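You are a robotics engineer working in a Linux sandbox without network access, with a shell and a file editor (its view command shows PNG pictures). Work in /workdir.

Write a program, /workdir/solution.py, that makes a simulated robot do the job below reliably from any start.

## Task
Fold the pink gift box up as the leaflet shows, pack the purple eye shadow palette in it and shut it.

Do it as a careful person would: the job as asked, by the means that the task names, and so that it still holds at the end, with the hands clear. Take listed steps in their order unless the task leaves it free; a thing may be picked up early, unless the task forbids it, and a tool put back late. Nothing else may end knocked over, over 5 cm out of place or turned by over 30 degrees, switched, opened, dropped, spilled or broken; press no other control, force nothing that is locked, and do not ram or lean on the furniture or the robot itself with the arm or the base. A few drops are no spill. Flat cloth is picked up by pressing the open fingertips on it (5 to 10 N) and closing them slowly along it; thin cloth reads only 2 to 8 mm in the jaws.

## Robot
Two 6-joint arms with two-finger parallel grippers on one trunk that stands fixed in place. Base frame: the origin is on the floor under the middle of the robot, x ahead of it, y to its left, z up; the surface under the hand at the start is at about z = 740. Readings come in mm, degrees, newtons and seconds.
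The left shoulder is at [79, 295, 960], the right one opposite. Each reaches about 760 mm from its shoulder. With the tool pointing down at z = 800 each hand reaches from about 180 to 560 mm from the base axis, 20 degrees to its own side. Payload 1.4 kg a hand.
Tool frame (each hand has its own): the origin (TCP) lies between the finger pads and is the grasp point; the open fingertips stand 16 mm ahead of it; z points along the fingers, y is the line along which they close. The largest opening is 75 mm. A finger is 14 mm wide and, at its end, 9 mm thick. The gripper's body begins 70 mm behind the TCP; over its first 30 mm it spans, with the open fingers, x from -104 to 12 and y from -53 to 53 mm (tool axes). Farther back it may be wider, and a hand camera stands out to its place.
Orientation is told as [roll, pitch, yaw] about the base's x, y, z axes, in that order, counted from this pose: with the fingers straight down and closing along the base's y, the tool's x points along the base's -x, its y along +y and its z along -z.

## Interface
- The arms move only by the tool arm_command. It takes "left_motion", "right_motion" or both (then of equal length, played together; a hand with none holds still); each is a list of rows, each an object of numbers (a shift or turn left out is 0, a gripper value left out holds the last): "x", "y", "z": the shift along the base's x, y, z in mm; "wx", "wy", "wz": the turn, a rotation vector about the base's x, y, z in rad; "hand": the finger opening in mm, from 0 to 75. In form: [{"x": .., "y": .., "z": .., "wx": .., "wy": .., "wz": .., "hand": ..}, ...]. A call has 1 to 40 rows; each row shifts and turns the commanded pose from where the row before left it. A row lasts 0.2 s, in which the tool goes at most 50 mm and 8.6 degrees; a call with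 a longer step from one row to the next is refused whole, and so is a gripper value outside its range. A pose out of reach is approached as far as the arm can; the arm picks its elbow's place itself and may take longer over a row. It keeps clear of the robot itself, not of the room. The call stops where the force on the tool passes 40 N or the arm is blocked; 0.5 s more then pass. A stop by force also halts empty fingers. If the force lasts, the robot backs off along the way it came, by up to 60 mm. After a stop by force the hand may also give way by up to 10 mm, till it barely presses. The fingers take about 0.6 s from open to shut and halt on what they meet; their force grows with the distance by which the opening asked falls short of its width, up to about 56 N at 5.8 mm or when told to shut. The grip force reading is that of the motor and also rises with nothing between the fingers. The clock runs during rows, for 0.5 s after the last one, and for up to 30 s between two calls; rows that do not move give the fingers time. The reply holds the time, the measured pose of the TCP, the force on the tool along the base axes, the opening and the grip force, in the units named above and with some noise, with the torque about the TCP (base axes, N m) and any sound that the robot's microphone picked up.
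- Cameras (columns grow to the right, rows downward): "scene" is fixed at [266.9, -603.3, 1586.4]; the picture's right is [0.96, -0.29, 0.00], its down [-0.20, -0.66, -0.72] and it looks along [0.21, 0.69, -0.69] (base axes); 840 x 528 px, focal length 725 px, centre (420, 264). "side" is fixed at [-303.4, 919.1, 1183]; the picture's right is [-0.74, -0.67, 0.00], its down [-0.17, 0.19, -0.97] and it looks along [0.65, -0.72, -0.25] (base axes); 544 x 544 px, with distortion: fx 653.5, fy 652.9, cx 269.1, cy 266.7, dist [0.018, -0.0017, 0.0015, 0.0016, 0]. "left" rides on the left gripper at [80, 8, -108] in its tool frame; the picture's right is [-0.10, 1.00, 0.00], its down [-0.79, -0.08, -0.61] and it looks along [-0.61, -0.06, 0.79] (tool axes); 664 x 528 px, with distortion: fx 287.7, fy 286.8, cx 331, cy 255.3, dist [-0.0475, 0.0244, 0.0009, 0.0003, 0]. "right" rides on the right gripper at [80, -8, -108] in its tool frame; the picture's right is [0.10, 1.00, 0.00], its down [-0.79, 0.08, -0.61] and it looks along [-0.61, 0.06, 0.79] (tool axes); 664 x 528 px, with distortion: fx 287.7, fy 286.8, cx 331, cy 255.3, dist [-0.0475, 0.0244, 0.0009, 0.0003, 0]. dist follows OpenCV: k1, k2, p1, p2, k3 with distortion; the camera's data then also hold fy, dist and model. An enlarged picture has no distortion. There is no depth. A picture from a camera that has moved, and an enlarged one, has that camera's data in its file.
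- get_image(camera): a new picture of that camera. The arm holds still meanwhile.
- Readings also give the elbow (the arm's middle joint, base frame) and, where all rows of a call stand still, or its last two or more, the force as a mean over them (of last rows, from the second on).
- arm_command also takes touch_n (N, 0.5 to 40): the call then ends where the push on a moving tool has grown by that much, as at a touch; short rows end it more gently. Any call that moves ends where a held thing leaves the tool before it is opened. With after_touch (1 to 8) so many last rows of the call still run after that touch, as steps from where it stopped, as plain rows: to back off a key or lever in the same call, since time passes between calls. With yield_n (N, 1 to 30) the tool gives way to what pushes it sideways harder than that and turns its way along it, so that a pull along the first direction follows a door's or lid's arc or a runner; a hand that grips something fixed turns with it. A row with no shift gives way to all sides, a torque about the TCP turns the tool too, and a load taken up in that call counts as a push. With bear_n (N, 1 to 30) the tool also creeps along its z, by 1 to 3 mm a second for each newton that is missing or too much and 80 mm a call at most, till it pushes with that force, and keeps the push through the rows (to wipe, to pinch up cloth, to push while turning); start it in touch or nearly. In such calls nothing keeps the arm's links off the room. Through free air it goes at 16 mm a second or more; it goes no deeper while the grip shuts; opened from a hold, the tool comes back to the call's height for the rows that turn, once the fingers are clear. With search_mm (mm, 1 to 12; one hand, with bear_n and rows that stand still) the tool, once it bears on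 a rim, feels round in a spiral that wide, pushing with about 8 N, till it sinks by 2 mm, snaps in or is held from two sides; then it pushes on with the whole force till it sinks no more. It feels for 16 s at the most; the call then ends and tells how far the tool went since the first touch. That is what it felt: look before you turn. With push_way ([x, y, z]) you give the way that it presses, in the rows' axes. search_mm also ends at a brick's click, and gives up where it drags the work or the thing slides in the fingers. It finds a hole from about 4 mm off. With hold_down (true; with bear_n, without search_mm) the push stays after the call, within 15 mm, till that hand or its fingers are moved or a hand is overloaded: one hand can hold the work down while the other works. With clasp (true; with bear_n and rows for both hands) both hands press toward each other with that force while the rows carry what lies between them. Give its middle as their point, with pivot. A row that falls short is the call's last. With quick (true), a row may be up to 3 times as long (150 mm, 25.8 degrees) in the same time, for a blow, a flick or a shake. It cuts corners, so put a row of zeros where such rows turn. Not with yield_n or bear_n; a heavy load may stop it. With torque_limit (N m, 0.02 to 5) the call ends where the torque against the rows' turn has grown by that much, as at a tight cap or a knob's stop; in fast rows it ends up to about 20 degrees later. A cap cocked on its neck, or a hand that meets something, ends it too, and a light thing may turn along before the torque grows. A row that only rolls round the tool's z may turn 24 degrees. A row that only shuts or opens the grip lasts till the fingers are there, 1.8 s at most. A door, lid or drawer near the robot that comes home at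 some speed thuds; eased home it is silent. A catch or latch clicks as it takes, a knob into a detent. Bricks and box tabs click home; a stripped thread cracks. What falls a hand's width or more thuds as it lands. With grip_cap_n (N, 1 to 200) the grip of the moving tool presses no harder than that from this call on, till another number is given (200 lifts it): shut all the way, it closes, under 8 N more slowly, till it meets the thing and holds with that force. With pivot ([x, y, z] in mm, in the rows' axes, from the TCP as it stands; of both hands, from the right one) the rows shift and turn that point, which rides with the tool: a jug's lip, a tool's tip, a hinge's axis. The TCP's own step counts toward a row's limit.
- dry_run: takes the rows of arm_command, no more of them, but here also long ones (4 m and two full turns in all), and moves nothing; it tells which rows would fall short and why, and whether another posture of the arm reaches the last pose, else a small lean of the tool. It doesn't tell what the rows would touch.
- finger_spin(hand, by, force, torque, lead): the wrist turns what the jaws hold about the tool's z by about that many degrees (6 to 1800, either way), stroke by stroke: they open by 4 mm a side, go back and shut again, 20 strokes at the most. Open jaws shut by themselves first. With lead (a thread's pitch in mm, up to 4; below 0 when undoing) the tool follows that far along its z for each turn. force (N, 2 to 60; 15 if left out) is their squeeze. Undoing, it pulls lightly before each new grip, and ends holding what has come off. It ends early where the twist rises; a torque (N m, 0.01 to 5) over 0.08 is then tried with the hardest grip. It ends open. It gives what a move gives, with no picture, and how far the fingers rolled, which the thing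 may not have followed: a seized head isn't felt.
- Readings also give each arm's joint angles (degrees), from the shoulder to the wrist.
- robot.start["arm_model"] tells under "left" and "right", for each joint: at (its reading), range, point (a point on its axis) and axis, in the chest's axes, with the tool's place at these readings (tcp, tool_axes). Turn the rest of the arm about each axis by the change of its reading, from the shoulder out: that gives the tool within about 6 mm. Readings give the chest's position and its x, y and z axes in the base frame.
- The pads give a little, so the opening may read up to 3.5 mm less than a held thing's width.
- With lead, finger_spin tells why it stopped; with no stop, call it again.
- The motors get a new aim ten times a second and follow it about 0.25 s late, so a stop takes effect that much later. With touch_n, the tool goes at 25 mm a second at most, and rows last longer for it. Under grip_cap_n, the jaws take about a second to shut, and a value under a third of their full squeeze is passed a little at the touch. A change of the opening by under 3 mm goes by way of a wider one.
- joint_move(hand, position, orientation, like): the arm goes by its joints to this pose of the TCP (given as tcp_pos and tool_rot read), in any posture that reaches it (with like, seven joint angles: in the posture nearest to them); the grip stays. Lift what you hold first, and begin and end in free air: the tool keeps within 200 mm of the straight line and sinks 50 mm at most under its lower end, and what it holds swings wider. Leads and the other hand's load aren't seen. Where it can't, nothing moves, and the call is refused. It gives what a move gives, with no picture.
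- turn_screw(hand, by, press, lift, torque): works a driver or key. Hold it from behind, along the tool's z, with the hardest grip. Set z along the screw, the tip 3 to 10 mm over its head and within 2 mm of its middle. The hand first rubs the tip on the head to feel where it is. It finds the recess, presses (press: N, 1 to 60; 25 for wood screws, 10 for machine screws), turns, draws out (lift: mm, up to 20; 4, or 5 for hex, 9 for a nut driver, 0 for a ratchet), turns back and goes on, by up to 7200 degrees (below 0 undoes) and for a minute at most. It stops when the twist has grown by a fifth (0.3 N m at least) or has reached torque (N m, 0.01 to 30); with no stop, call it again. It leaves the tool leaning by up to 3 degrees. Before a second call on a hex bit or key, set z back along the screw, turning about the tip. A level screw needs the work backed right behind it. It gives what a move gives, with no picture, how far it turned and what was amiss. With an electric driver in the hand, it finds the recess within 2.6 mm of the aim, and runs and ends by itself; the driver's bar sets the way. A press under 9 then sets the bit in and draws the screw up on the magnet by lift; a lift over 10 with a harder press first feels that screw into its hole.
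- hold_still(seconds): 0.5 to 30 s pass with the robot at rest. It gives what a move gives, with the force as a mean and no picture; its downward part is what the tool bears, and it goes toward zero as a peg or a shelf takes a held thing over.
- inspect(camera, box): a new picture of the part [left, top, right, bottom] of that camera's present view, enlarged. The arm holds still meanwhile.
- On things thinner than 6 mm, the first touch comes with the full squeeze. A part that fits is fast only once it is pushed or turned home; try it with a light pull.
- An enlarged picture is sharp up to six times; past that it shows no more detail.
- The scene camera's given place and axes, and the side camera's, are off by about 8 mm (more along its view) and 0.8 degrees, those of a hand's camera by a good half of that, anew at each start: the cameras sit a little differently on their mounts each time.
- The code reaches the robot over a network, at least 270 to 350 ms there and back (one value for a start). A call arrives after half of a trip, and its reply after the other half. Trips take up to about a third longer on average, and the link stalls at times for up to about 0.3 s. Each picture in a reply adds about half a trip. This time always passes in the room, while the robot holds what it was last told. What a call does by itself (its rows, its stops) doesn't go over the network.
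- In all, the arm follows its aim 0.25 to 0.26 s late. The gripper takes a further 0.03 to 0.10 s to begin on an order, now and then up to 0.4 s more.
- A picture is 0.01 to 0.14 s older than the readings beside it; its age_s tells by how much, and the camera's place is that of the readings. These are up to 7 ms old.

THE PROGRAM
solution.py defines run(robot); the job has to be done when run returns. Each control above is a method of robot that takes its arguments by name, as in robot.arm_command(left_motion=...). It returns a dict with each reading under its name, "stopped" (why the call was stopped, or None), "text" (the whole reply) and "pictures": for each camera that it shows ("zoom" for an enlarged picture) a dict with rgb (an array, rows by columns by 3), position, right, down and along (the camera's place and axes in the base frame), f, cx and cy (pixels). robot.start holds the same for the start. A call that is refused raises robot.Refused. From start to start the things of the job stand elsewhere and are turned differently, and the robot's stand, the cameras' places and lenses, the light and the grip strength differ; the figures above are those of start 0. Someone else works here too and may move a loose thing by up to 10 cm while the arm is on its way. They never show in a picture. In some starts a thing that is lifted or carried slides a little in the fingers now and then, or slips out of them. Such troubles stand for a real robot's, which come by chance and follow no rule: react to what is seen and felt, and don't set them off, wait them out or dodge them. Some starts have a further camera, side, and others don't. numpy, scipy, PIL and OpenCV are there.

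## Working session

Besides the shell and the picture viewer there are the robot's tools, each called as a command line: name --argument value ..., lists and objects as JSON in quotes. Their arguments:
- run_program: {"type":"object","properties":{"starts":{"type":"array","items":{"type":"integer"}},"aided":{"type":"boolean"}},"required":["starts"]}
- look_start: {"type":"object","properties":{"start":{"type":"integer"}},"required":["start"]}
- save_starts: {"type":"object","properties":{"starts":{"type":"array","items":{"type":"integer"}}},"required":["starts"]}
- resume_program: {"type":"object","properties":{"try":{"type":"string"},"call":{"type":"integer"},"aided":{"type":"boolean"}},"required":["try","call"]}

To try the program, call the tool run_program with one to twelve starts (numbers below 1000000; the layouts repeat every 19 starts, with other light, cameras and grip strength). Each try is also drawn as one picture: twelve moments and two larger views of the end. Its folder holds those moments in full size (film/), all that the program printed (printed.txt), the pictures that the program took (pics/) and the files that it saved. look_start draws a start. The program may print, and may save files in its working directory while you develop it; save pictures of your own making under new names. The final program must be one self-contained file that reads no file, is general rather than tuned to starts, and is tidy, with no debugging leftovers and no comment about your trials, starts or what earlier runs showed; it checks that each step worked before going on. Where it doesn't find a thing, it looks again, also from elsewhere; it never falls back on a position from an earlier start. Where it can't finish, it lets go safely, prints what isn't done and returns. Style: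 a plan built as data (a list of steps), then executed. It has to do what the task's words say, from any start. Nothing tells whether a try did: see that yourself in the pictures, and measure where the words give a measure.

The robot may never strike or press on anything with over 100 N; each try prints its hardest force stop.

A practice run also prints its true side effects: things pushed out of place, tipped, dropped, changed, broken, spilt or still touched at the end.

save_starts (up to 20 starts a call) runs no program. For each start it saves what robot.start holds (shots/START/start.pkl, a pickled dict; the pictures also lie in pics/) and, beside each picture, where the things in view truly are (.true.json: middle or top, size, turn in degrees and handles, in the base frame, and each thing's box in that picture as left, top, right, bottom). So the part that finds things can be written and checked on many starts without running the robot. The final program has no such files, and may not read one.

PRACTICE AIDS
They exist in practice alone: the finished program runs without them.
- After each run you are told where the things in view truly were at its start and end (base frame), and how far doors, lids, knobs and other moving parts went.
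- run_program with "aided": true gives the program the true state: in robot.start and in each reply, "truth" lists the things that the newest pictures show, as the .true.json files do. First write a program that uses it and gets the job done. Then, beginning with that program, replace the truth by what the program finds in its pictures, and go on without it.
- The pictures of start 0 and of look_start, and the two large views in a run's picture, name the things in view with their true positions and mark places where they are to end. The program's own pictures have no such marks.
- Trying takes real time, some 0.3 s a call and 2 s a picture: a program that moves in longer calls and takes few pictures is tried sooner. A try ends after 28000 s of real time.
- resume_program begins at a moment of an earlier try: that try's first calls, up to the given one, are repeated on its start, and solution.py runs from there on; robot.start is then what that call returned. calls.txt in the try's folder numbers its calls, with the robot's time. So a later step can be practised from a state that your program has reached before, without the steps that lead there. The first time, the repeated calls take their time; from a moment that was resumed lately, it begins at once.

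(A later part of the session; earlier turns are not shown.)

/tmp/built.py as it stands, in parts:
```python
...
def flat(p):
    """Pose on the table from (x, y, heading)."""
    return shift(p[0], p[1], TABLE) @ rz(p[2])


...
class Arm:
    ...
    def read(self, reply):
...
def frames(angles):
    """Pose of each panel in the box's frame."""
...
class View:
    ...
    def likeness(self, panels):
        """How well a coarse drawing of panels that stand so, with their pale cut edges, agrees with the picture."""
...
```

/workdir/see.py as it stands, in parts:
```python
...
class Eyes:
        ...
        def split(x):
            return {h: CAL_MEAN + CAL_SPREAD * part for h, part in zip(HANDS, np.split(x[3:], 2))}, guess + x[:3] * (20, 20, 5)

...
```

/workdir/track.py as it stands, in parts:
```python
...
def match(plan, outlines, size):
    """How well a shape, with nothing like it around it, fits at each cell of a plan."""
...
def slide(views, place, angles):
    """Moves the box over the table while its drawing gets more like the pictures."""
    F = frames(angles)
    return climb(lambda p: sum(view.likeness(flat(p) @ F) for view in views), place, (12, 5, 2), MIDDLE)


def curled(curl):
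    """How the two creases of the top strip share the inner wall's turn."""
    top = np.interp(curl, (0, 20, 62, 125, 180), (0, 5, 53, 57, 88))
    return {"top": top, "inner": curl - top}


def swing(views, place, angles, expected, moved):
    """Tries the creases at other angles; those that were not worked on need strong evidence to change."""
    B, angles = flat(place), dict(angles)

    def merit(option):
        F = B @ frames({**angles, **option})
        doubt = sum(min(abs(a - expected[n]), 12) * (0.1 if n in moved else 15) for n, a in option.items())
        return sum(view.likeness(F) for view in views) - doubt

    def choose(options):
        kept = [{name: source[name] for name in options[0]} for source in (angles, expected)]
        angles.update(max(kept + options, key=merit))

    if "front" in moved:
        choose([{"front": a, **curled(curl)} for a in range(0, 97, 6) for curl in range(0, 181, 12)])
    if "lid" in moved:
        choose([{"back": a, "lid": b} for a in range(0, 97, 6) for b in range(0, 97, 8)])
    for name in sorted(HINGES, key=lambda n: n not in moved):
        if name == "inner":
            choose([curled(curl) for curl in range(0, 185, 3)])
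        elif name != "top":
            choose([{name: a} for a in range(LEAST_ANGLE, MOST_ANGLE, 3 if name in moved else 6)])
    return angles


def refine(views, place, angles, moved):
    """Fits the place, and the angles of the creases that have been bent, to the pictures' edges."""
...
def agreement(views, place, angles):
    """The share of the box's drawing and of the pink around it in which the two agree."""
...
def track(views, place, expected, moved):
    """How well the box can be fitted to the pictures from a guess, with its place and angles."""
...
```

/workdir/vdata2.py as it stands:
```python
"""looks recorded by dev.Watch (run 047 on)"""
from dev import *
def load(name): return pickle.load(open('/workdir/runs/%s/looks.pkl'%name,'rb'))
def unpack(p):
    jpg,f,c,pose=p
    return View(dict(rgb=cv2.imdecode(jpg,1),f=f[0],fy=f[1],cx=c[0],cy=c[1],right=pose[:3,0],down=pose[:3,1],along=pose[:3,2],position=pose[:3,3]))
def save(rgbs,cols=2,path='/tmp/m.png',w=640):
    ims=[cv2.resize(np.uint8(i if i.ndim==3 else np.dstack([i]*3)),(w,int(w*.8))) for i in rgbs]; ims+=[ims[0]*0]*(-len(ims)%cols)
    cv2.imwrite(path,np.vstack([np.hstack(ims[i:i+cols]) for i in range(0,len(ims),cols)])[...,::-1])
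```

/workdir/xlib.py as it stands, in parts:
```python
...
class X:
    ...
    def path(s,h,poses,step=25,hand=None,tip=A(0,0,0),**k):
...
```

```bash
cd /workdir && for d in runs/050_start*; do echo == $d; grep -B1 -A1 "NOTE.*\(force\|blocked\|short\)" $d/say.txt | grep -v "^--" | cut -c1-170 | head -12; done | head -120
```

```text
== runs/050_start58
383 step crease the right wing
   NOTE 386 ['stopped in row 3 (left hand): the force on the tool passed its limit at 40 N (the readings are from after the stop); the commanded']
   387 shut [ 4. -0.  1.] tilt -1 F [ -0.  -0. -23.] w 63.0 g 12 wingR=0.7
   407 shut [ 3. -2.  1.] tilt -1 F [ -1.   0. -23.] w 63.6 g 12 wingR=16.7
   NOTE 408 ['stopped in row 16 (left hand): the arm was blocked (hand on something outside); the commanded pose is now the measured one']
   408 roll [-10.  -2.  20.] tilt 37 F [0. 0. 0.] w 19.8 g 1 wingR=68.7
== runs/050_start60
79 palette [-1. -6.  1.]
   NOTE 84 ['stopped in row 4 (right hand): the force on the tool passed its limit at 40 N (the readings are from after the stop); the commande']
84 TROUBLE a move was stopped
   121 shut [17. -1.  2.] tilt -1 F [ -0.   0. -24.] w 59.5 g 9 sR=11.7
   NOTE 122 ['stopped in row 26 (left hand): the arm was blocked (hand on something outside); the commanded pose is now the measured one']
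   122 roll [ 1. -2. 24.] tilt 47 F [0. 0. 0.] w 28.5 g 0 sR=34.2
341 step crease the left wing
   NOTE 344 ['stopped in row 3 (left hand): the force on the tool passed its limit at 40 N (the readings are from after the stop); the commanded']
   345 shut [ 2. -1. -1.] tilt -2 F [  0.  -1. -22.] w 65.5 g 14 wingL=0.5
351 step crease the left wing
   NOTE 354 ['stopped in row 3 (left hand): the force on the tool passed its limit at 40 N (the readings are from after the stop); the commanded']
   355 shut [ 1. -1. -1.] tilt -1 F [  0.  -1. -21.] w 61.1 g 14 wingL=13.3
== runs/050_start62
267 step raise the front wall
   NOTE 271 ['stopped in row 5 (right hand): the force on the tool passed its limit at 40 N (the readings are from after the stop); the commande']
271 TROUBLE a move was stopped
425 step crease the right wing
   NOTE 428 ['stopped in row 3 (left hand): the force on the tool passed its limit at 40 N (the readings are from after the stop); the commanded']
   429 shut [2. 2. 1.] tilt -1 F [ -0.  -0. -23.] w 68.9 g 12 wingR=0.7
   439 shut [ 4. -2.  1.] tilt -0 F [ -0.  -0. -23.] w 67.0 g 12 wingR=15.2
   NOTE 440 ['stopped in row 16 (left hand): the arm was blocked (hand on something outside); the commanded pose is now the measured one']
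   440 roll [-8. -1. 20.] tilt 34 F [0. 0. 0.] w 25.0 g 0 wingR=62.7
== runs/050_start64
329 step crease the left wing
   NOTE 332 ['stopped in row 3 (left hand): the force on the tool passed its limit at 40 N (the readings are from after the stop); the commanded']
   333 shut [ 1.  1. -1.] tilt -2 F [ -0.  -0. -21.] w 64.8 g 13 wingL=0.6
339 step crease the left wing
   NOTE 342 ['stopped in row 3 (left hand): the force on the tool passed its limit at 40 N (the readings are from after the stop); the commanded']
   343 shut [ 2.  0. -2.] tilt -2 F [ -1.   0. -22.] w 64.7 g 9 wingL=13.1
   383 shut [ 1. -1. -1.] tilt -1 F [  1.  -1. -23.] w 65.8 g 8 wingR=16.0
   NOTE 384 ['stopped in row 16 (left hand): the arm was blocked (hand on something outside); the commanded pose is now the measured one']
   384 roll [-14.  -1.  18.] tilt 35 F [0. 0. 0.] w 20.6 g 1 wingR=71.0
== runs/050_start65
184 step fold the right side up
   NOTE 187 ['stopped in row 7 (left hand): the force on the tool passed its limit at 40 N (the readings are from after the stop); the commanded']
187 TROUBLE a move was stopped
   365 curl [-15.  -3.  35.] tilt -21 F [-5.  0. -4.] w 34.3 g 2 inner=74.1 fL=94.5 fR=94.5 sL=81.5 sR=81.5 top=35.3 front=91.1
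   NOTE 368 ['right hand out of reach, approached as far as the arm can: row 7 (row 7: the arm would meet the other arm; short by 4.0 mm and 1.0']
   368 curl [-22.   2.  26.] tilt -8 F [0. 0. 0.] w 25.2 g 2 inner=90.3 fL=89.2 fR=89.2 sL=85.0 sR=84.9 top=50.3 front=87.6
   NOTE 369 ['right hand out of reach, approached as far as the arm can: row 1 (row 1: the arm would meet the other arm; short by 14.0 mm and 3.']
   369 harder [-20.   2.  25.] tilt -7 F [0. 0. 0.] w 32.7 g 0 inner=82.8 fL=89.1 fR=89.1 sL=85.2 sR=85.3 top=52.1 front=86.4
   NOTE 370 ['right hand out of reach, approached as far as the arm can: row 1 (row 1: the arm would meet the other arm; short by 7.0 mm and 1.0']
   370 harder [-17.   2.  18.] tilt -6 F [0. 0. 0.] w 29.9 g 2 inner=89.2 fL=89.2 fR=89.2 sL=85.7 sR=85.7 top=55.0 front=87.5
   NOTE 371 ['right hand out of reach, approached as far as the arm can: row 1 (row 1: the arm would meet the other arm; short by 5.0 mm and 2.0']
   371 clinch [-15.   0.  13.] tilt -5 F [0. 0. 0.] w 20.6 g 3 inner=103.2 top=56.8 front=88.7
== runs/050_start67
   124 shut [14.  3.  2.] tilt -1 F [ -0.  -0. -24.] w 63.9 g 14 sL=15.4
   NOTE 125 ['stopped in row 22 (left hand): the arm was blocked; the commanded pose is now the measured one']
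   125 roll [-3.  4. 26.] tilt 45 F [0. 0. 0.] w 18.1 g 3 sL=89.3
399 step crease the right wing
   NOTE 402 ['stopped in row 3 (left hand): the force on the tool passed its limit at 40 N (the readings are from after the stop); the commanded']
   403 shut [ 2. -1.  1.] tilt -2 F [  0.  -0. -24.] w 62.8 g 11 wingR=7.5
419 step crease the flap
   NOTE 422 ['stopped in row 3 (left hand): the force on the tool passed its limit at 40 N (the readings are from after the stop); the commanded']
   423 shut [-0. -3.  1.] tilt -1 F [  0.  -0. -25.] w 63.0 g 17 flap=1.1
== runs/050_start68
293 step crease the left wing
   NOTE 296 ['stopped in row 3 (left hand): the force on the tool passed its limit at 40 N (the readings are from after the stop); the commanded']
   297 shut [-1.  4. -0.] tilt -2 F [  0.  -2. -20.] w 64.5 g 14 wingL=0.5
303 step crease the left wing
   NOTE 306 ['stopped in row 3 (left hand): the force on the tool passed its limit at 40 N (the readings are from after the stop); the commanded']
   307 shut [-0.  1. -1.] tilt -2 F [ -0.  -1. -21.] w 62.5 g 13 wingL=13.0
   337 shut [ 6. -2.  0.] tilt -0 F [  0.  -0. -22.] w 65.1 g 14 wingR=12.0
   NOTE 338 ['stopped in row 20 (left hand): the arm was blocked (hand on something outside); the commanded pose is now the measured one']
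   338 roll [-13.  -2.  21.] tilt 39 F [0. 0. 0.] w 19.4 g 1 wingR=65.4
== runs/050_start70
   107 roll [10.  0. 15.] tilt 22 F [ -3.   1. -18.] w 60.4 g 11 sR=37.6
   NOTE 108 ['stopped in row 1 (left hand): the force on the tool passed its limit at 40 N (the readings are from after the stop); the commanded']
   FIT 112 t=238 q 0.99 [347. 125. -52.] err [ 0.2 -0.7 -0. ] sideR 14/14
327 step crease the left wing
   NOTE 330 ['stopped in row 3 (left hand): the force on the tool passed its limit at 40 N (the readings are from after the stop); the commanded']
   331 shut [ 2.  2. -1.] tilt -2 F [  1.  -1. -22.] w 66.5 g 15 wingL=0.6
337 step crease the left wing
   NOTE 340 ['stopped in row 3 (left hand): the force on the tool passed its limit at 40 N (the readings are from after the stop); the commanded']
   341 shut [-1. -0. -0.] tilt -2 F [  0.  -0. -24.] w 56.9 g 14 wingL=13.7
   391 shut [ 0. -1.  0.] tilt -1 F [  0.  -0. -23.] w 69.0 g 9 wingR=14.5
   NOTE 392 ['stopped in row 16 (left hand): the arm was blocked (hand on something outside); the commanded pose is now the measured one']
   392 roll [-15.  -1.  17.] tilt 32 F [0. 0. 0.] w 34.1 g 0 wingR=53.1
== runs/050_start71
431 step crease the left wing
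   NOTE 434 ['stopped in row 3 (left hand): the force on the tool passed its limit at 40 N (the readings are from after the stop); the commanded']
   435 shut [ 2. -1. -2.] tilt -2 F [ -1.  -0. -22.] w 64.4 g 14 wingL=0.2
441 step crease the left wing
   NOTE 444 ['stopped in row 3 (left hand): the force on the tool passed its limit at 40 N (the readings are from after the stop); the commanded']
   445 shut [-1.  1. -0.] tilt -2 F [ -1.  -1. -21.] w 64.4 g 13 wingL=12.6
   475 shut [ 8. -3.  0.] tilt -0 F [  1.  -0. -23.] w 63.2 g 9 wingR=15.7
   NOTE 476 ['stopped in row 17 (left hand): the arm was blocked; the commanded pose is now the measured one']
   476 roll [-9. -4. 22.] tilt 37 F [0. 0. 0.] w 2.4 g 13 wingR=127.5
== runs/050_start72
340 step crease the left wing
   NOTE 343 ['stopped in row 3 (left hand): the force on the tool passed its limit at 40 N (the readings are from after the stop); the commanded']
   NOTE 344 ['stopped in row 11 (left hand): the force on the tool passed its limit at 40 N (the readings are from after the stop); the commande']
   345 shut [-1. -0. -3.] tilt -2 F [  1.  -2. -21.] w 55.1 g 9 wingL=16.2
   375 shut [ 2. -2. -0.] tilt -1 F [ -1.   0. -21.] w 66.6 g 13 wingR=16.5
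   NOTE 376 ['stopped in row 16 (left hand): the arm was blocked (hand on something outside); the commanded pose is now the measured one']
   376 roll [-12.  -1.  19.] tilt 35 F [0. 0. 0.] w 18.9 g 2 wingR=72.2
== runs/050_start74
   400 shut [-1. -7.  0.] tilt -1 F [ -0.   1. -24.] w 73.8 g 9 wingR=7.4
   NOTE 401 ['stopped in row 16 (left hand): the arm was blocked (hand on something outside); the commanded pose is now the measured one']
   401 roll [-19.  -5.  21.] tilt 35 F [0. 0. 0.] w 25.4 g 0 wingR=72.5
426 step crease the flap
   NOTE 429 ['stopped in row 3 (left hand): the force on the tool passed its limit at 40 N (the readings are from after the stop); the commanded']
   430 shut [ 1. -0.  0.] tilt -1 F [ -0.   0. -24.] w 63.7 g 13 flap=1.4
== runs/050_start75
321 step crease the left wing
   NOTE 324 ['stopped in row 3 (left hand): the force on the tool passed its limit at 40 N (the readings are from after the stop); the commanded']
   325 shut [ 1. -2. -0.] tilt -2 F [  1.  -0. -21.] w 57.5 g 16 wingL=1.2
```

```bash
cd /workdir && sed -n 70,86p runs/050_start65/say.txt | cut -c1-170; cat > /tmp/fr.py <<'E'
import sys,glob,re,pickle
for run in sys.argv[1:]:
  for d in sorted(glob.glob('/workdir/runs/%s_start*'%run)):
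    L=open(d+'/say.txt').read().split('\n'); log=pickle.load(open(d+'/log.pkl','rb')); out=[]; cur=None
    def tr(c):
        for k in range(c,0,-1):
            if k in log and 'inner' in log[k][2] and 'top' in log[k][2] and 'front' in log[k][2]: t=log[k][2]; return '%.0f/%.0f/%.0f'%(t['front'],t['top'],t['inner'])
    for l in L:
        m=re.match(r'(\d+) step (.*)',l)
        if m:
            cur={'lift the i':'LIFT','raise the ':'SHOVEL' if 'front' in l else None,'crease the':'NIP' if 'top' in l else None,'roll the f':'ROLL'}.get(m[2][:10])
            if cur: out.append(cur)
            continue
        if not cur: continue
        m=re.match(r'\s+(\d+) (roll|up|pinch|bent|press)',l)
        if m: out.append('(%s)'%tr(int(m[1])))
        m=re.match(r'\s+FIT (\d+)',l)
        if m: out.append(tr(int(m[1]))); cur=None
        if 'TROUBLE' in l: out.append('T!')
    print(d[-6:],' '.join(map(str,out))[:260])
E
python /tmp/fr.py 046 047 050
```

```text
   263 bent [53.  3. 20.] tilt -3 F [0. 0. 0.] w 1.7 g 51 bearR=153.1 sR=86.8
   FIT 270 t=727 q 0.99 [365. 108. -13.] err [ 1.4  2.4 -0.2] bearR 92/91
270 step lift the inner wall
   274 shut [16.  3.  1.] tilt -1 F [  0.   2. -21.] w 64.6 g 12 inner=0.2 top=1.0 front=-0.1
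   275 roll [ 6. -2. 15.] tilt 25 F [0. 0. 0.] w 44.8 g 0 inner=4.1 top=1.1 front=-0.0
   FIT 280 t=755 q 0.99 [371. 125. -14.] err [1.  2.1 0.5] inner 5/4
280 step lift the inner wall
   284 shut [24.  6.  1.] tilt -1 F [ -0.   2. -24.] w 47.4 g 8 inner=7.2 top=3.9 front=1.1
284 TROUBLE the fingers missed the edge
   FIT 289 t=784 q 0.98 [380. 134. -12.] err [1.6 3.1 0.5] top 34/4, inner 13/34
289 move [370. 108. -13.]
   FIT 298 t=807 q 0.99 [369. 108. -12.] err [0.9 2.7 0.5] top 34/4, inner 13/34
298 step raise the front wall
   303 up [-33.   2.  96.] tilt -54 F [-3.  0. -2.] w 54.0 g 0 inner=49.3 fL=87.8 fR=87.7 top=8.0 front=83.7
   FIT 310 t=850 q 0.99 [369. 109. -12.] err [0.9 3.4 0.8] front 44/47, top 34/4, inner 9/35
310 move [376.  50.  -5.]
   FIT 319 t=873 q 0.99 [376.  50.  -4.] err [1.  2.7 0.4] top 34/4, inner 7/35
tart19 LIFT (-0/11/32) SHOVEL (90/5/17) NIP (51/8/3) (26/91/9)
tart20 LIFT (-0/1/-1) LIFT (0/17/22) LIFT (-0/17/32) SHOVEL (86/10/18) NIP (53/11/1) (24/102/1)
tart22 LIFT (-0/0/6) LIFT (0/11/36) SHOVEL (86/7/21) NIP (48/10/8) (25/91/10)
tart24 LIFT (-0/0/2) LIFT (-0/15/29) LIFT (-0/13/36) SHOVEL (86/7/21) NIP (50/12/4) (26/91/11)
tart25 LIFT (1/16/23) LIFT (-0/16/34) SHOVEL (86/8/18) NIP (50/11/3) (26/94/8)
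tart26 LIFT (0/16/19) LIFT (-0/15/34) SHOVEL (87/9/19) NIP (48/13/6) (26/88/13)
tart27 LIFT (0/17/22) LIFT (-0/17/31) SHOVEL (87/10/17) NIP (48/16/3) (25/90/11)
tart34 LIFT (0/14/27) LIFT (0/11/38) SHOVEL (88/5/22) NIP (50/9/8) (25/96/7)
tart38 LIFT (0/16/24) -0/2/6 LIFT (0/13/36) -0/2/13 SHOVEL (88/8/20) 49/4/15 NIP (53/11/1) (24/101/2) 37/59/8 ROLL 89/83/96 ROLL (90/90/89) 89/90/89
tart39 
tart40 LIFT (-0/0/5) -0/1/5 LIFT (-0/12/37) -0/2/14 SHOVEL (85/7/22) 47/3/16 NIP (46/11/8) (26/88/13) 37/51/12 ROLL 89/79/100 ROLL (90/90/89) 89/90/89
tart42 LIFT (0/14/27) 0/2/8 LIFT (-0/14/40) 0/2/15 SHOVEL (85/8/22) 48/4/17 NIP (49/11/6) (26/89/13) 38/51/12 ROLL 90/76/103 ROLL (90/89/90) 89/90/89
tart44 LIFT (-0/16/26) -0/1/6 LIFT (-0/14/35) -0/3/12 SHOVEL (86/8/19) 48/4/14 NIP (50/11/3) (26/94/8) 38/54/10 ROLL 90/76/102 ROLL (90/88/91) 89/88/91
tart47 LIFT (-0/23/22) 0/6/4 SHOVEL (87/12/10) 49/8/7 NIP (46/5/4) (17/100/10) 33/58/6 ROLL 89/81/98 ROLL (90/89/90) 89/90/90
tart50 LIFT (-0/12/30) -0/0/8 LIFT (-0/11/43) -0/0/17 SHOVEL (86/5/26) 48/1/19 NIP (56/8/1) T! 38/38/8 NIP (36/29/4) (18/100/10) 31/58/7 ROLL 89/81/98 ROLL (90/90/89) 89/91/88
tart54 LIFT (-0/14/23) -0/1/5 LIFT (-0/15/38) -0/1/14 SHOVEL (87/7/21) 49/3/16 NIP (52/11/2) (25/97/5) 38/56/10 ROLL 90/75/104 ROLL (90/89/90) 89/90/89
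tart58 LIFT (0/0/6) -0/0/6 LIFT (-0/13/36) 0/1/13 SHOVEL (85/7/21) 47/3/15 NIP (44/15/3) (25/93/9) 37/54/11 ROLL 89/79/100 ROLL (90/88/91) 89/88/91
tart60 LIFT (-0/0/8) -0/0/8 LIFT (-0/9/43) -0/1/17 SHOVEL (85/5/25) 48/1/19 NIP (48/8/9) (25/89/12) 37/51/14 ROLL 90/77/102 ROLL (90/88/90) 89/89/90
tart62 LIFT (-0/12/34) -0/1/11 LIFT (-0/10/46) -0/1/19 SHOVEL T! 0/1/19 SHOVEL (85/6/28) 47/1/20 NIP (46/10/11) (21/97/10) 34/56/15 ROLL 89/81/98 ROLL (90/88/91) 89/89/90
tart64 LIFT (-0/20/26) 0/5/7 SHOVEL (88/10/13) 49/6/9 NIP (48/13/3) (25/91/11) 38/53/6 NIP (34/35/3) (19/89/28) 30/52/14 ROLL 89/80/98 ROLL (90/89/90) 89/90/89
tart65 LIFT (-0/1/4) -0/1/4 LIFT T! 5/4/34 SHOVEL (84/8/49) 47/4/35 NIP (55/9/24) (17/70/42) 29/42/26 ROLL 52/43/65 ROLL 52/43/67 ROLL T! 52/40/66 ROLL T! 52/40/67 ROLL 52/42/68 ROLL 52/42/68 ROLL T! 52/40/68 ROLL T! 52/39/68 ROLL 52/43/69 ROLL 52/42/69 ROLL 52/42/69
tart67 LIFT (2/10/30) -0/0/10 LIFT (-0/11/43) -0/1/17 SHOVEL (87/5/25) 49/1/19 NIP (53/10/2) (25/98/5) 38/57/11 ROLL 89/79/100 ROLL (90/89/90) 89/90/90
tart68 LIFT (0/14/29) 0/3/8 SHOVEL (87/8/16) 49/4/11 NIP (49/9/6) (25/94/8) 38/54/8 ROLL 89/81/98 ROLL (90/90/89) 89/90/89
tart70 LIFT T! -0/-0/0 LIFT (-0/17/25) -0/4/7 SHOVEL (88/10/13) 49/6/9 NIP (49/10/5) (25/95/6) 38/55/6 ROLL 89/81/98 ROLL (90/90/89) 89/90/89
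tart71 LIFT (0/1/7) -0/2/7 LIFT (-0/13/37) -0/4/14 SHOVEL (86/8/21) 48/4/16 NIP (48/10/8) (25/90/12) 38/52/12 ROLL 89/70/106 ROLL (89/72/104) 89/71/105 ROLL 89/72/102 ROLL (89/73/100) 53/54/61 ROLL 90/70/108 ROLL (90/71/107) 90/70/107 ROLL 89/79/100 ROLL (90/88/91) 8
tart72 LIFT (-0/0/7) -0/1/7 LIFT (-0/13/39) 0/2/14 SHOVEL (88/7/22) 49/3/16 NIP (55/8/2) (24/99/3) 37/58/6 ROLL 89/84/95 ROLL (90/90/89) 89/90/89
tart74 LIFT (-0/0/0) -0/0/0 LIFT (-0/0/6) -0/0/6 LIFT (-0/10/40) -0/1/15 SHOVEL (85/6/24) 48/1/17 NIP (47/9/9) (26/91/11) 38/53/13 ROLL 90/78/101 ROLL (90/87/92) 89/88/91
tart75 LIFT (-0/1/7) -0/2/7 LIFT (-0/14/38) -0/3/14 SHOVEL (86/8/22) 48/4/16 NIP (49/10/6) (24/92/11) 37/54/12 ROLL 89/79/100 ROLL (90/89/90) 89/90/89
```

```bash
cd /workdir && for d in runs/047_start* runs/050_start*; do echo -n "${d: -2} "; awk '/step crease the top/{f=1} /step roll the front/{f=0} f' $d/say.txt | grep "pinch\|bent" | sed 's/^ *[0-9]* //; s/inner=/i/; s/top=/t/; s/front=/f/' | tr '\n' '|' | cut -c1-330; echo; done; python - <<'E'
import pickle
log=pickle.load(open('/workdir/runs/050_start65/log.pkl','rb'))
for c in range(280,290):
    n,r,t=log[c]; print(c,n,r.get('clock'),r.get('left_tcp_pos'),r.get('left_tool_rot'),r.get('left_grip_width'),r.get('left_grasp_force'),{k:t.get(k) for k in('front','top','inner')},r.get('stopped'))
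E
```

```text
38 pinch [25. -6. 33.] tilt -25 F [-0. -0. -2.] w 2.4 g 56 i0.9 t11.2 f52.8|bent 118 [44. -8. 13.] tilt 28 F [  3.   0. -16.] w 2.0 g 56 i2.1 t101.2 f24.0|

39 
40 pinch [ 30. -10.  32.] tilt -25 F [-0.  0. -1.] w 2.4 g 50 i8.2 t10.6 f46.5|bent 118 [ 54. -12.  16.] tilt 31 F [  1.   1. -17.] w 2.0 g 50 i12.7 t88.5 f25.7|

42 pinch [28. -8. 33.] tilt -25 F [ 0. -0. -0.] w 2.3 g 53 i5.8 t11.1 f48.6|bent 118 [ 50. -10.  15.] tilt 30 F [  2.   0. -16.] w 2.2 g 53 i12.8 t88.9 f25.5|

44 pinch [27. -8. 33.] tilt -26 F [ 0. -0. -1.] w 2.6 g 56 i2.8 t11.4 f49.9|bent 118 [ 49. -10.  14.] tilt 29 F [  2.  -0. -15.] w 2.1 g 56 i8.0 t93.5 f25.5|

47 pinch [25. -6. 36.] tilt -35 F [-1. -0. -1.] w 2.0 g 58 i4.2 t5.1 f45.8|bent 118 [ 52. -11.  13.] tilt 31 F [  3.  -1. -17.] w 2.0 g 59 i9.8 t99.7 f17.4|

50 pinch [25. -8. 34.] tilt -25 F [ 1. -0. -1.] w 2.2 g 60 i1.3 t7.7 f56.0|pinch [32. -7. 30.] tilt -22 F [-0. -0.  1.] w 1.8 g 60 i3.7 t28.7 f36.0|bent 118 [ 59. -12.  13.] tilt 33 F [  1.  -0. -15.] w 1.9 g 60 i9.6 t100.4 f18.5|

54 pinch [27. -9. 33.] tilt -26 F [ 0. -0. -0.] w 2.6 g 58 i1.9 t10.9 f51.7|bent 118 [ 47. -11.  13.] tilt 29 F [  2.  -0. -16.] w 2.0 g 58 i5.3 t96.8 f25.2|

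58 pinch [28. -8. 30.] tilt -27 F [-0. -0. -1.] w 2.5 g 56 i3.3 t15.1 f44.5|bent 118 [ 52. -11.  14.] tilt 30 F [  1.   1. -15.] w 1.9 g 56 i9.4 t92.7 f24.8|

60 pinch [28. -5. 33.] tilt -25 F [-1. -0. -3.] w 2.5 g 54 i8.6 t8.4 f47.9|bent 118 [52. -9. 17.] tilt 30 F [  2.  -1. -17.] w 2.1 g 54 i12.2 t89.0 f24.7|

62 pinch [29. -8. 32.] tilt -24 F [-0.  0. -1.] w 2.3 g 54 i10.6 t9.5 f46.3|bent 118 [ 56. -11.  14.] tilt 32 F [  2.  -1. -17.] w 2.2 g 54 i10.0 t96.6 f21.3|

64 pinch [28. -7. 32.] tilt -26 F [-0. -0. -1.] w 2.4 g 51 i3.2 t13.0 f48.3|bent 118 [ 50. -10.  15.] tilt 30 F [  3.  -0. -16.] w 2.1 g 51 i10.9 t91.0 f25.3|pinch [23. -8. 36.] tilt -17 F [-0. -0. -1.] w 1.9 g 51 i3.3 t35.0 f34.3|bent 118 [ 46. -11.  12.] tilt 29 F [  3.   0. -16.] w 1.7 g 50 i27.9 t88.7 f19.0|

65 pinch [26. -7. 33.] tilt -7 F [ 0. -0. -4.] w 6.4 g 14 i24.4 t9.1 f54.8|bent 118 [47. -9. 13.] tilt 30 F [  3.  -1. -19.] w 3.5 g 51 i41.6 t70.4 f17.1|

67 pinch [24. -7. 35.] tilt -25 F [ 0. -0. -2.] w 2.5 g 45 i2.3 t9.6 f53.1|bent 118 [46. -9. 14.] tilt 29 F [  2.  -0. -18.] w 2.2 g 43 i5.3 t98.1 f24.7|

68 pinch [29. -9. 33.] tilt -27 F [-0. -0. -1.] w 2.0 g 55 i6.1 t9.1 f48.6|bent 118 [ 57. -12.  15.] tilt 31 F [  1.  -1. -15.] w 2.3 g 55 i8.1 t94.1 f25.2|

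70 pinch [28. -5. 34.] tilt -27 F [-1. -0. -2.] w 2.1 g 55 i5.3 t9.7 f48.7|bent 118 [52. -9. 17.] tilt 31 F [  2.  -0. -18.] w 1.9 g 55 i6.1 t95.4 f24.8|

71 pinch [29. -7. 32.] tilt -25 F [-0. -0. -2.] w 2.3 g 52 i7.6 t9.7 f48.4|bent 118 [ 50. -10.  15.] tilt 30 F [  3.  -1. -16.] w 2.3 g 53 i11.9 t90.1 f25.0|

72 pinch [23. -6. 35.] tilt -26 F [-0.  0. -2.] w 2.4 g 60 i1.7 t7.6 f54.8|bent 118 [ 47. -10.  13.] tilt 29 F [  2.   1. -15.] w 2.0 g 60 i3.0 t99.3 f24.3|

74 pinch [ 30. -10.  32.] tilt -25 F [-0.  0. -1.] w 2.4 g 54 i8.7 t9.1 f47.2|bent 118 [ 56. -13.  15.] tilt 31 F [  1.   1. -16.] w 2.0 g 54 i10.8 t91.1 f25.6|

75 pinch [27. -8. 34.] tilt -25 F [-0.  0. -1.] w 2.2 g 59 i6.2 t10.4 f49.3|bent 118 [ 54. -11.  16.] tilt 32 F [  2.  -0. -18.] w 1.9 g 59 i11.2 t92.3 f24.4|

280 inspect None None None None None {'front': None, 'top': None, 'inner': None} None
281 arm_command 762.2 [341.3, -12.1, 771.9] [-0.7, -3.2, -12.0] 74.4 0.1 {'front': 0.0, 'top': 1.2, 'inner': 4.1} None
282 arm_command 764.7 [341.7, -9.9, 759.6] [1.4, -4.2, -11.9] 74.3 0.0 {'front': 0.2, 'top': 1.2, 'inner': 4.1} None
283 arm_command 772.2 [342.6, -19.8, 756.2] [-0.9, -4.0, -11.6] 48.5 6.7 {'front': 1.1, 'top': 3.6, 'inner': 6.5} None
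284 arm_command 774.2 [342.3, -18.9, 754.5] [-1.4, -3.9, -11.8] 47.4 8.4 {'front': 1.1, 'top': 3.9, 'inner': 7.2} None
285 arm_command 778.1 [348.0, -24.1, 766.5] [-2.3, -4.8, -11.4] 69.6 0.2 {'front': 4.7, 'top': 3.7, 'inner': 34.5} None
286 arm_command 779.8 [344.8, -22.4, 800.1] [-2.0, -4.4, -11.4] 69.6 0.0 {'front': 4.7, 'top': 3.7, 'inner': 34.5} None
287 arm_command 784.5 [353.5, 329.4, 1004.8] [3.1, -10.9, -78.5] 74.6 0.1 {'front': None, 'top': None, 'inner': None} None
288 inspect None None None None None {'front': None, 'top': None, 'inner': None} None
289 inspect None None None None None {'front': None, 'top': None, 'inner': None} None
```

```bash
cd /workdir && for d in runs/047_start* runs/050_start*; do echo -n "${d: -2} "; awk '/step raise the front/{f=1} /step roll the front/{f=0} f' $d/say.txt | grep "FIT\|step crease\|move" | sed 's/^ *FIT [0-9]* t=[0-9]* //; s/\[[^]]*\] err \[[^]]*\]//; s/^[0-9]* step crease.*/NIP/; s/^[0-9]* move.*/MV/; s/front/f/; s/top/t/; s/inner/i/' | tr '\n' '|' | cut -c1-300; echo; done
```

```text
38 q 0.99  f 52/49, i 16/15|MV|q 0.99  |NIP|q 0.99  f 38/37, i 13/8|

39 
40 q 0.98  f 51/47, i 12/16|MV|q 0.97  |NIP|q 0.97  f 40/37, i 13/12|

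42 q 0.98  f 51/48, i 13/17|MV|q 0.97  |NIP|q 0.97  f 38/38, i 9/12|

44 q 0.99  f 52/48, i 11/14|MV|q 0.98  |NIP|q 0.98  f 40/38, t 47/54, i 15/10|

47 q 0.99  f 56/49, t 0/8, i 2/7|MV|q 0.98  f 55/48, t 0/8, i 0/7|NIP|q 0.99  f 35/33, t 47/58, i 15/6|

50 q 0.99  f 49/48, t 10/1, i 10/19|MV|q 0.98  t 10/1, i 10/19|NIP|290 TROUBLE a move was stped|q 0.96  f 49/38, t 10/38, i 16/8|NIP|q 0.99  f 32/31, i 13/7|

54 q 0.99  f 51/49, i 10/16|MV|q 0.98  i 10/16|NIP|q 0.98  f 40/38, i 13/10|

58 q 0.99  f 54/47, i 5/15|MV|q 0.98  f 54/46, i 3/15|NIP|q 0.99  f 39/37, i 10/11|

60 q 0.99  f 48/48, t 10/1, i 10/19|MV|q 0.97  t 10/1, i 9/19|NIP|q 0.98  f 38/37, i 12/14|

62 271 TROUBLE a move was stped|q 0.99  f -1/0, i 19/19|q 0.99  f 50/47, i 15/20|MV|q 0.95  |NIP|q 0.97  f 22/34, i 22/15|

64 q 0.99  f 52/49, i 11/9|MV|q 0.97  |NIP|q 0.96  f 61/38, t 2/53, i 10/6|NIP|q 0.98  f 30/30, i 16/14, fearR 82/68|

65 q 0.99  f 44/47, t 34/4, i 9/35|MV|q 0.99  t 34/4, i 7/35|NIP|q 0.99  f 30/29, t 53/42, i 12/26|

67 q 0.99  f 49/49, i 15/19|MV|q 0.98  |NIP|q 0.99  f 39/38, i 14/11|

68 q 0.99  f 55/49, i 4/11|MV|q 0.98  i 5/11|NIP|q 0.99  f 39/38, i 8/8|

70 q 0.99  f 56/49, i 3/9|MV|q 0.97  f 54/48|NIP|q 0.97  f 39/38, i 6/6|

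71 q 0.99  f 49/48, i 11/16|MV|q 0.98  i 10/16|NIP|q 0.98  f 39/38, i 9/12|

72 q 0.99  f 52/49, i 12/16|MV|q 0.99  i 9/16|NIP|q 0.99  f 38/37, i 9/6|

74 q 0.98  f 51/48, i 11/17|MV|q 0.97  |NIP|q 0.97  f 39/38, i 18/13|

75 q 0.98  f 49/48, i 9/16|MV|q 0.97  i 8/16|NIP|q 0.97  f 38/37, i 10/12|
```

```bash
cd /workdir && export OMP_NUM_THREADS=1 && cat > /tmp/n1.py <<'E'
import sys; sys.path.insert(0,'/workdir')
from vdata2 import *
import glob
ims=[]
for n in ('050_start64','050_start62','047_start50','050_start58'):
    for l in load(n):
        if l['kind']=='fit' and 'front' in l['moved'] and 25<l['angles']['front']<60 and l['angles']['inner']<40:
            views=[unpack(p) for p in l['views']]; q,place,ang=l['fit']; t={**ang,**{k:l['angles'][k] for k in('front','top','inner')}}
            like=lambda p,a:[round(v.likeness(flat(p)@frames(a))) for v in views]
            t2={**t,**curled(t['top']+t['inner'])}
            p2=slide(views,place,t2)[1]; p3,a3=refine(views,p2,t2,l['moved'])
            f=lambda a:'%.0f/%.0f/%.0f'%(a['front'],a['top'],a['inner'])
            print(n,l['call'],'found',f(ang),'%.3f'%q,like(place,ang),'true',f(t),like(place,t),like(p2,t2),'refined',f(a3),'%.3f'%agreement(views,p3,a3),like(p3,a3))
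            if n in('050_start64','050_start62') and l['angles']['top']>40 and len(ims)<4 and l['angles']['front']>32: ims+=[v.rgb for v in views]
save(ims,2,w=760)
E
python /tmp/n1.py
```

```text
050_start64 262 found 52/2/11 0.988 [8861, 3412] true 49/6/9 [8865, 3416] [8866, 3414] refined 52/4/10 0.989 [8856, 3404]
050_start64 284 found 61/2/10 0.955 [6609, 4714] true 38/53/6 [6721, 4787] [6721, 4785] refined 39/49/11 0.969 [6710, 4801]
050_start64 297 found 30/54/16 0.977 [6869, 4856] true 30/52/14 [6876, 4855] [6875, 4856] refined 31/53/14 0.978 [6864, 4866]
050_start62 290 found 50/3/15 0.985 [9318, 3260] true 47/1/20 [9345, 3313] [9330, 3294] refined 48/7/14 0.982 [9329, 3260]
050_start62 313 found 22/54/22 0.972 [6724, 4828] true 34/56/15 [6692, 4904] [6687, 4904] refined 35/54/17 0.946 [6688, 4853]
047_start50 274 found 49/10/10 0.988 [9108, 3504] true 48/1/19 [9108, 3558] [9108, 3550] refined 50/5/13 0.988 [9116, 3502]
047_start50 295 found 49/10/16 0.963 [6498, 4739] true 38/38/8 [6558, 4821] [6557, 4817] refined 39/34/12 0.981 [6551, 4833]
047_start50 308 found 32/54/13 0.985 [6426, 5148] true 31/58/7 [6428, 5134] [6427, 5119] refined 32/53/13 0.986 [6426, 5149]
050_start58 293 found 54/1/5 0.987 [9641, 3405] true 47/3/15 [9660, 3404] [9660, 3402] refined 49/5/12 0.986 [9647, 3382]
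050_start58 318 found 39/53/10 0.987 [7008, 4769] true 37/54/11 [7014, 4813] [7014, 4813] refined 39/53/10 0.987 [7011, 4768]
```

View /tmp/m.png

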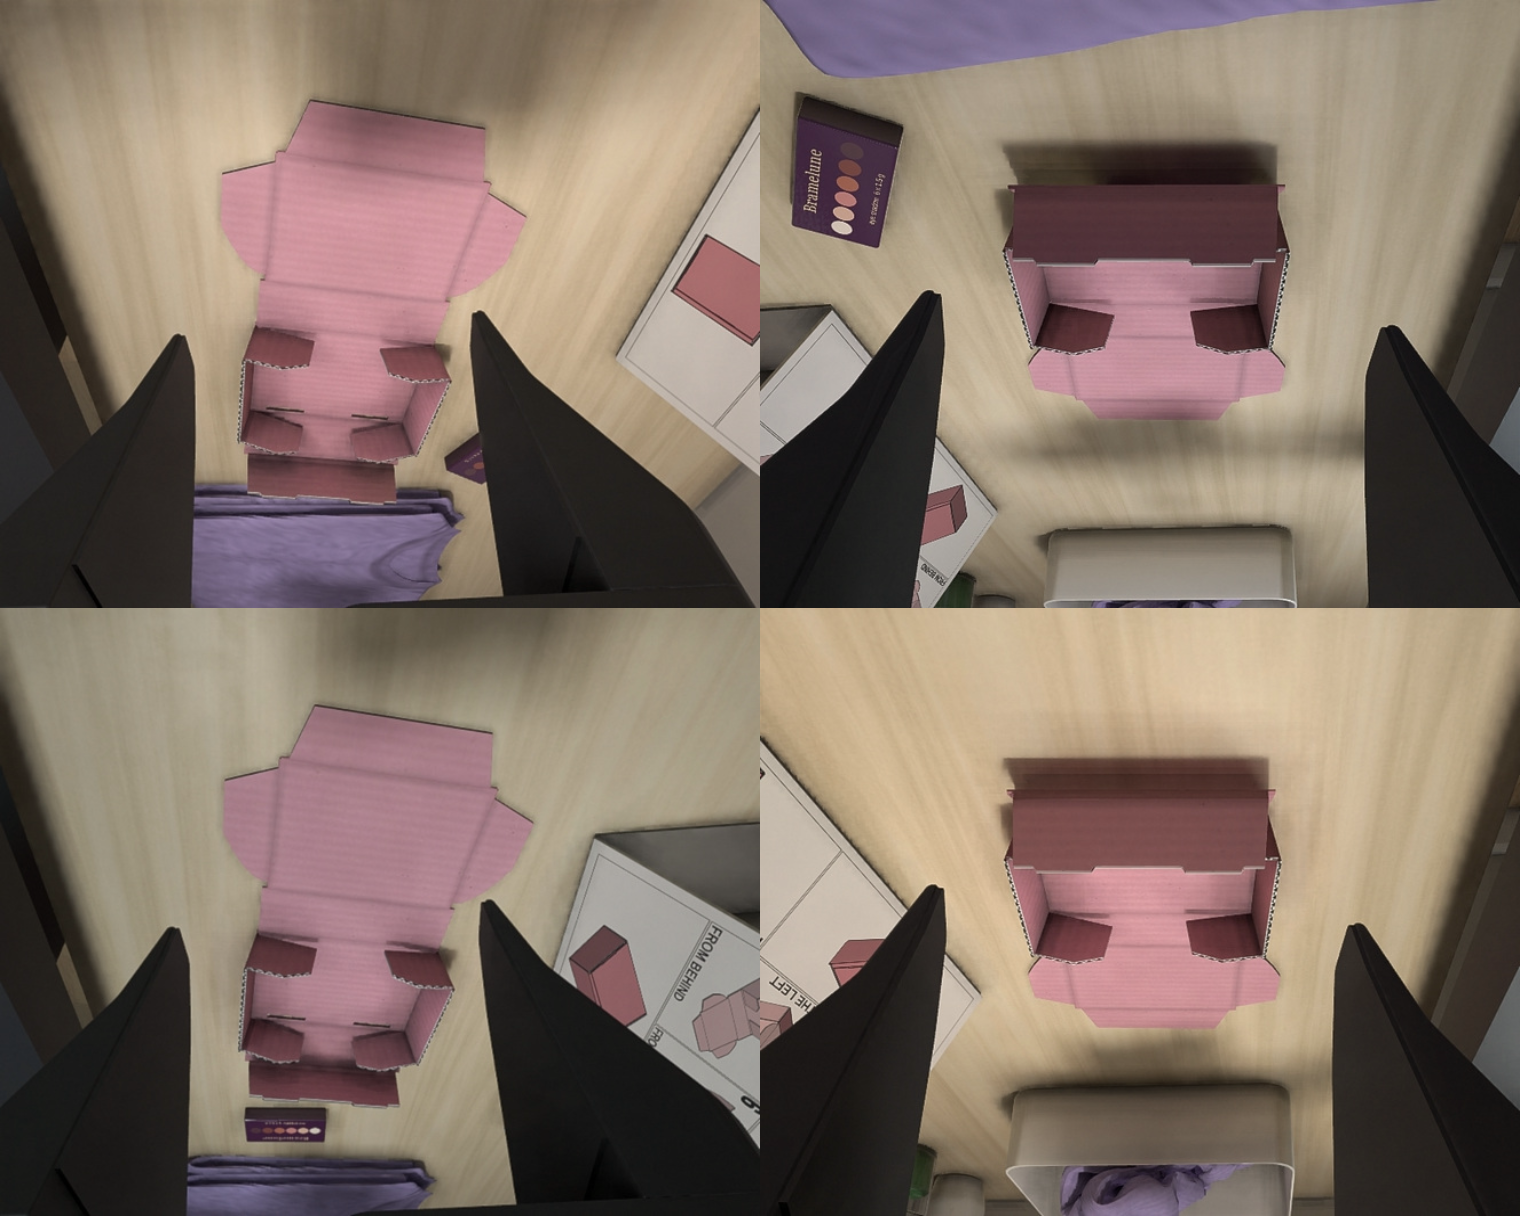

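```bash
cd /workdir && export OMP_NUM_THREADS=1 && python - <<'E'
def sub(f,a,b,n=1):
    s=open(f).read(); assert s.count(a)>=1,(f,a); open(f,'w').write(s.replace(a,b) if n==0 else s.replace(a,b,n))
sub('track.py','''    if "front" in moved:
        choose([{"front": a, **curled(curl)} for a in range(0, 97, 6) for curl in range(0, 181, 12)])
    if "lid" in moved:
        choose([{"back": a, "lid": b} for a in range(0, 97, 6) for b in range(0, 97, 8)])
''','''    def choose_pair(option, coarse):
        likeliest = sorted(coarse, key=lambda pair: merit(option(*pair)))[-5:]
        choose([option(a + i, b + j) for a, b in likeliest for i, j in product((-3, -1.5, 0, 1.5, 3), (-5, -2.5, 0, 2.5, 5))])

    if "front" in moved:
        choose_pair(lambda front, curl: {"front": front, **curled(curl)}, product(range(0, 97, 5), range(0, 181, 9)))
    if "lid" in moved:
        choose_pair(lambda back, lid: {"back": back, "lid": lid}, product(range(0, 97, 6), range(0, 97, 8)))
''')
E
cat > /tmp/n2.py <<'E'
import sys; sys.path.insert(0,'/workdir')
from vdata2 import *
import glob,time
from multiprocessing import Pool
def one(d):
    n=d.split('/')[-1]; out=[]; t0=time.time(); k=0
    for l in load(n):
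        if l['kind']=='fit' and ('front' in l['moved'] or 'lid' in l['moved']) and k<7:
            k+=1
            views=[unpack(p) for p in l['views']]; q,place,ang=track(views,*l['before'],l['moved']); t=l['angles']; o=l['fit'][2]
            f=(lambda a:'%.0f/%.0f'%(a['front'],a['top']+a['inner'])) if 'front' in l['moved'] else lambda a:'L%.0f/%.0f'%(a['back'],a['lid'])
            out.append('%s>%s[%s]'%(f(o),f(ang),f(t)))
    return n[-2:]+' '+' '.join(out)+' %.0fs'%((time.time()-t0)/max(k,1))
with Pool(2) as p:
    for s in p.imap(one,sorted(glob.glob('/workdir/runs/050_start*')+glob.glob('/workdir/runs/047_start*'))): print(s,flush=True)
E
timeout 560 python /tmp/n2.py
```

```text
38 52/16>56/8[49/20] 38/66>38/66[37/66] 90/175>89/176[89/179] 90/176>90/176[89/179] L87/95>L87/95[L87/95] 4s
39  0s
40 51/15>52/12[47/19] 40/61>61/13[37/63] 89/177>89/177[89/179] 90/177>90/177[89/179] L86/95>L85/96[L87/94] 4s
42 51/17>49/19[48/21] 38/63>39/62[38/64] 87/177>87/177[90/179] 88/178>88/178[89/179] L88/92>L88/92[L87/92] 4s
44 52/14>52/13[48/18] 40/62>39/62[38/64] 89/177>89/177[90/179] 89/177>89/177[89/179] L87/95>L87/95[L87/95] 4s
47 56/2>50/15[49/15] 35/62>35/62[33/64] 88/178>88/178[89/179] 88/178>88/178[89/179] L85/96>L86/96[L87/95] 4s
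50 49/19>50/18[48/20] 49/26>49/25[38/46] 32/67>32/66[31/66] 88/176>88/176[89/179] 89/177>89/177[89/179] L86/96>L86/96[L87/95] 4s
54 51/16>51/17[49/19] 40/64>40/64[38/66] 88/176>88/176[90/179] 89/177>89/177[89/179] L86/93>L86/93[L87/92] 5s
58 54/6>53/8[47/18] 39/63>39/63[37/64] 89/176>89/176[89/179] 89/176>89/176[89/179] L86/94>L85/94[L87/92] 5s
60 48/19>50/18[48/20] 38/65>38/64[37/65] 88/178>88/178[90/179] 88/178>88/178[89/179] L90/92>L89/92[L87/95] 4s
62 -1/21>-1/21[0/20] 50/18>49/21[47/22] 22/76>35/71[34/71] 88/176>89/176[89/179] 89/177>89/177[89/179] L89/92>L91/90[L87/94] 4s
64 52/12>51/15[49/16] 61/11>41/55[38/58] 30/70>31/66[30/66] 88/176>88/176[89/179] 89/177>89/177[89/179] L85/94>L86/94[L87/93] 4s
65 44/42>44/43[47/39] 30/65>30/65[29/67] 50/113>50/113[52/108] 50/114>50/114[52/110] 50/111>50/111[52/107] 51/111>51/111[52/106] 50/115>50/115[52/110] 3s
67 49/21>50/21[49/21] 39/68>39/68[38/68] 88/176>89/175[89/179] 89/177>89/177[89/179] L88/90>L87/91[L87/91] 4s
68 55/4>49/15[49/15] 39/61>39/61[38/62] 89/176>88/176[89/179] 90/176>90/176[89/179] L86/95>L86/95[L87/94] 4s
70 56/3>54/7[49/15] 39/60>39/59[38/61] 88/178>88/178[89/179] 88/178>88/178[89/179] L87/95>L85/96[L87/95] 4s
71 49/21>50/19[48/20] 39/63>39/62[38/64] 90/172>87/171[89/176] 88/171>89/171[89/175] 88/168>89/169[89/174] 53/118>53/118[53/114] 88/175>88/175[90/178] 4s
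72 52/15>53/14[49/20] 38/62>38/62[37/63] 88/177>88/177[89/179] 89/177>89/177[89/179] L86/94>L86/95[L87/94] 4s
74 51/14>49/18[48/19] 39/65>39/65[38/65] 88/176>88/176[90/179] 89/177>89/177[89/179] L86/93>L86/94[L87/92] 4s
75 49/18>49/17[48/21] 38/63>38/63[37/66] 87/178>87/178[89/179] 88/179>88/179[89/179] L88/92>L89/91[L87/93] 4s
```

```bash
cd /workdir && export OMP_NUM_THREADS=1 && cat > /tmp/n3.py <<'E'
import sys; sys.path.insert(0,'/workdir')
from vdata2 import *
import glob,time
from multiprocessing import Pool
def one(d):
    n=d.split('/')[-1]; out=[]
    for l in load(n):
        t=l['angles']
        if l['kind']=='fit' and 'front' in l['moved'] and 25<t['front']<42 and t['inner']<40:
            views=[unpack(p) for p in l['views']]; b,a=l['before']
            like=lambda p,a:sum(v.likeness(flat(p)@frames(a)) for v in views)
            f=lambda a:'%.0f/%.0f'%(a['front'],a['top']+a['inner'])
            q,place,ang=track(views,b,{**a,'front':36,**curled(64)},l['moved'])
            w={**ang,'front':61,**curled(12)}; pw=slide(views,place,w)[1]; pw,w=refine(views,pw,w,l['moved'])
            out.append('%s[%s] q%.3f; wrong %s q%.3f dlike %.0f'%(f(ang),f(t),q,f(w),agreement(views,pw,w),like(place,ang)-like(pw,w)))
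    return n[-2:]+' '+' | '.join(out)
with Pool(2) as p:
    for s in p.imap(one,sorted(glob.glob('/workdir/runs/050_start*')+glob.glob('/workdir/runs/047_start*'))): print(s,flush=True)
E
timeout 560 python /tmp/n3.py
```

```text
38 38/66[37/66] q0.987; wrong 62/12 q0.956 dlike 501
39 
40 39/62[37/63] q0.974; wrong 62/12 q0.959 dlike 284
42 39/62[38/64] q0.972; wrong 62/12 q0.953 dlike 318
44 39/63[38/64] q0.984; wrong 62/13 q0.955 dlike 441
47 35/62[33/64] q0.988; wrong 60/10 q0.949 dlike 556
50 39/47[38/46] q0.981; wrong 57/11 q0.963 dlike 264 | 32/66[31/66] q0.986; wrong 59/9 q0.941 dlike 577
54 40/64[38/66] q0.985; wrong 63/12 q0.957 dlike 364
58 39/63[37/64] q0.987; wrong 61/13 q0.959 dlike 422
60 38/65[37/65] q0.976; wrong 61/12 q0.954 dlike 373
62 35/71[34/71] q0.946; wrong 61/11 q0.909 dlike 652
64 38/62[38/58] q0.969; wrong 61/11 q0.957 dlike 183 | 31/66[30/66] q0.977; wrong 58/10 q0.945 dlike 456
65 30/65[29/67] q0.990; wrong 57/9 q0.941 dlike 643
67 39/68[38/68] q0.984; wrong 62/14 q0.951 dlike 526
68 39/61[38/62] q0.986; wrong 62/12 q0.957 dlike 388
70 39/59[38/61] q0.972; wrong 61/12 q0.946 dlike 409
71 39/62[38/64] q0.980; wrong 62/12 q0.950 dlike 489
72 38/62[37/63] q0.987; wrong 62/11 q0.956 dlike 483
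74 38/65[38/65] q0.972; wrong 62/12 q0.950 dlike 263
75 39/63[37/66] q0.969; wrong 62/12 q0.936 dlike 513
```

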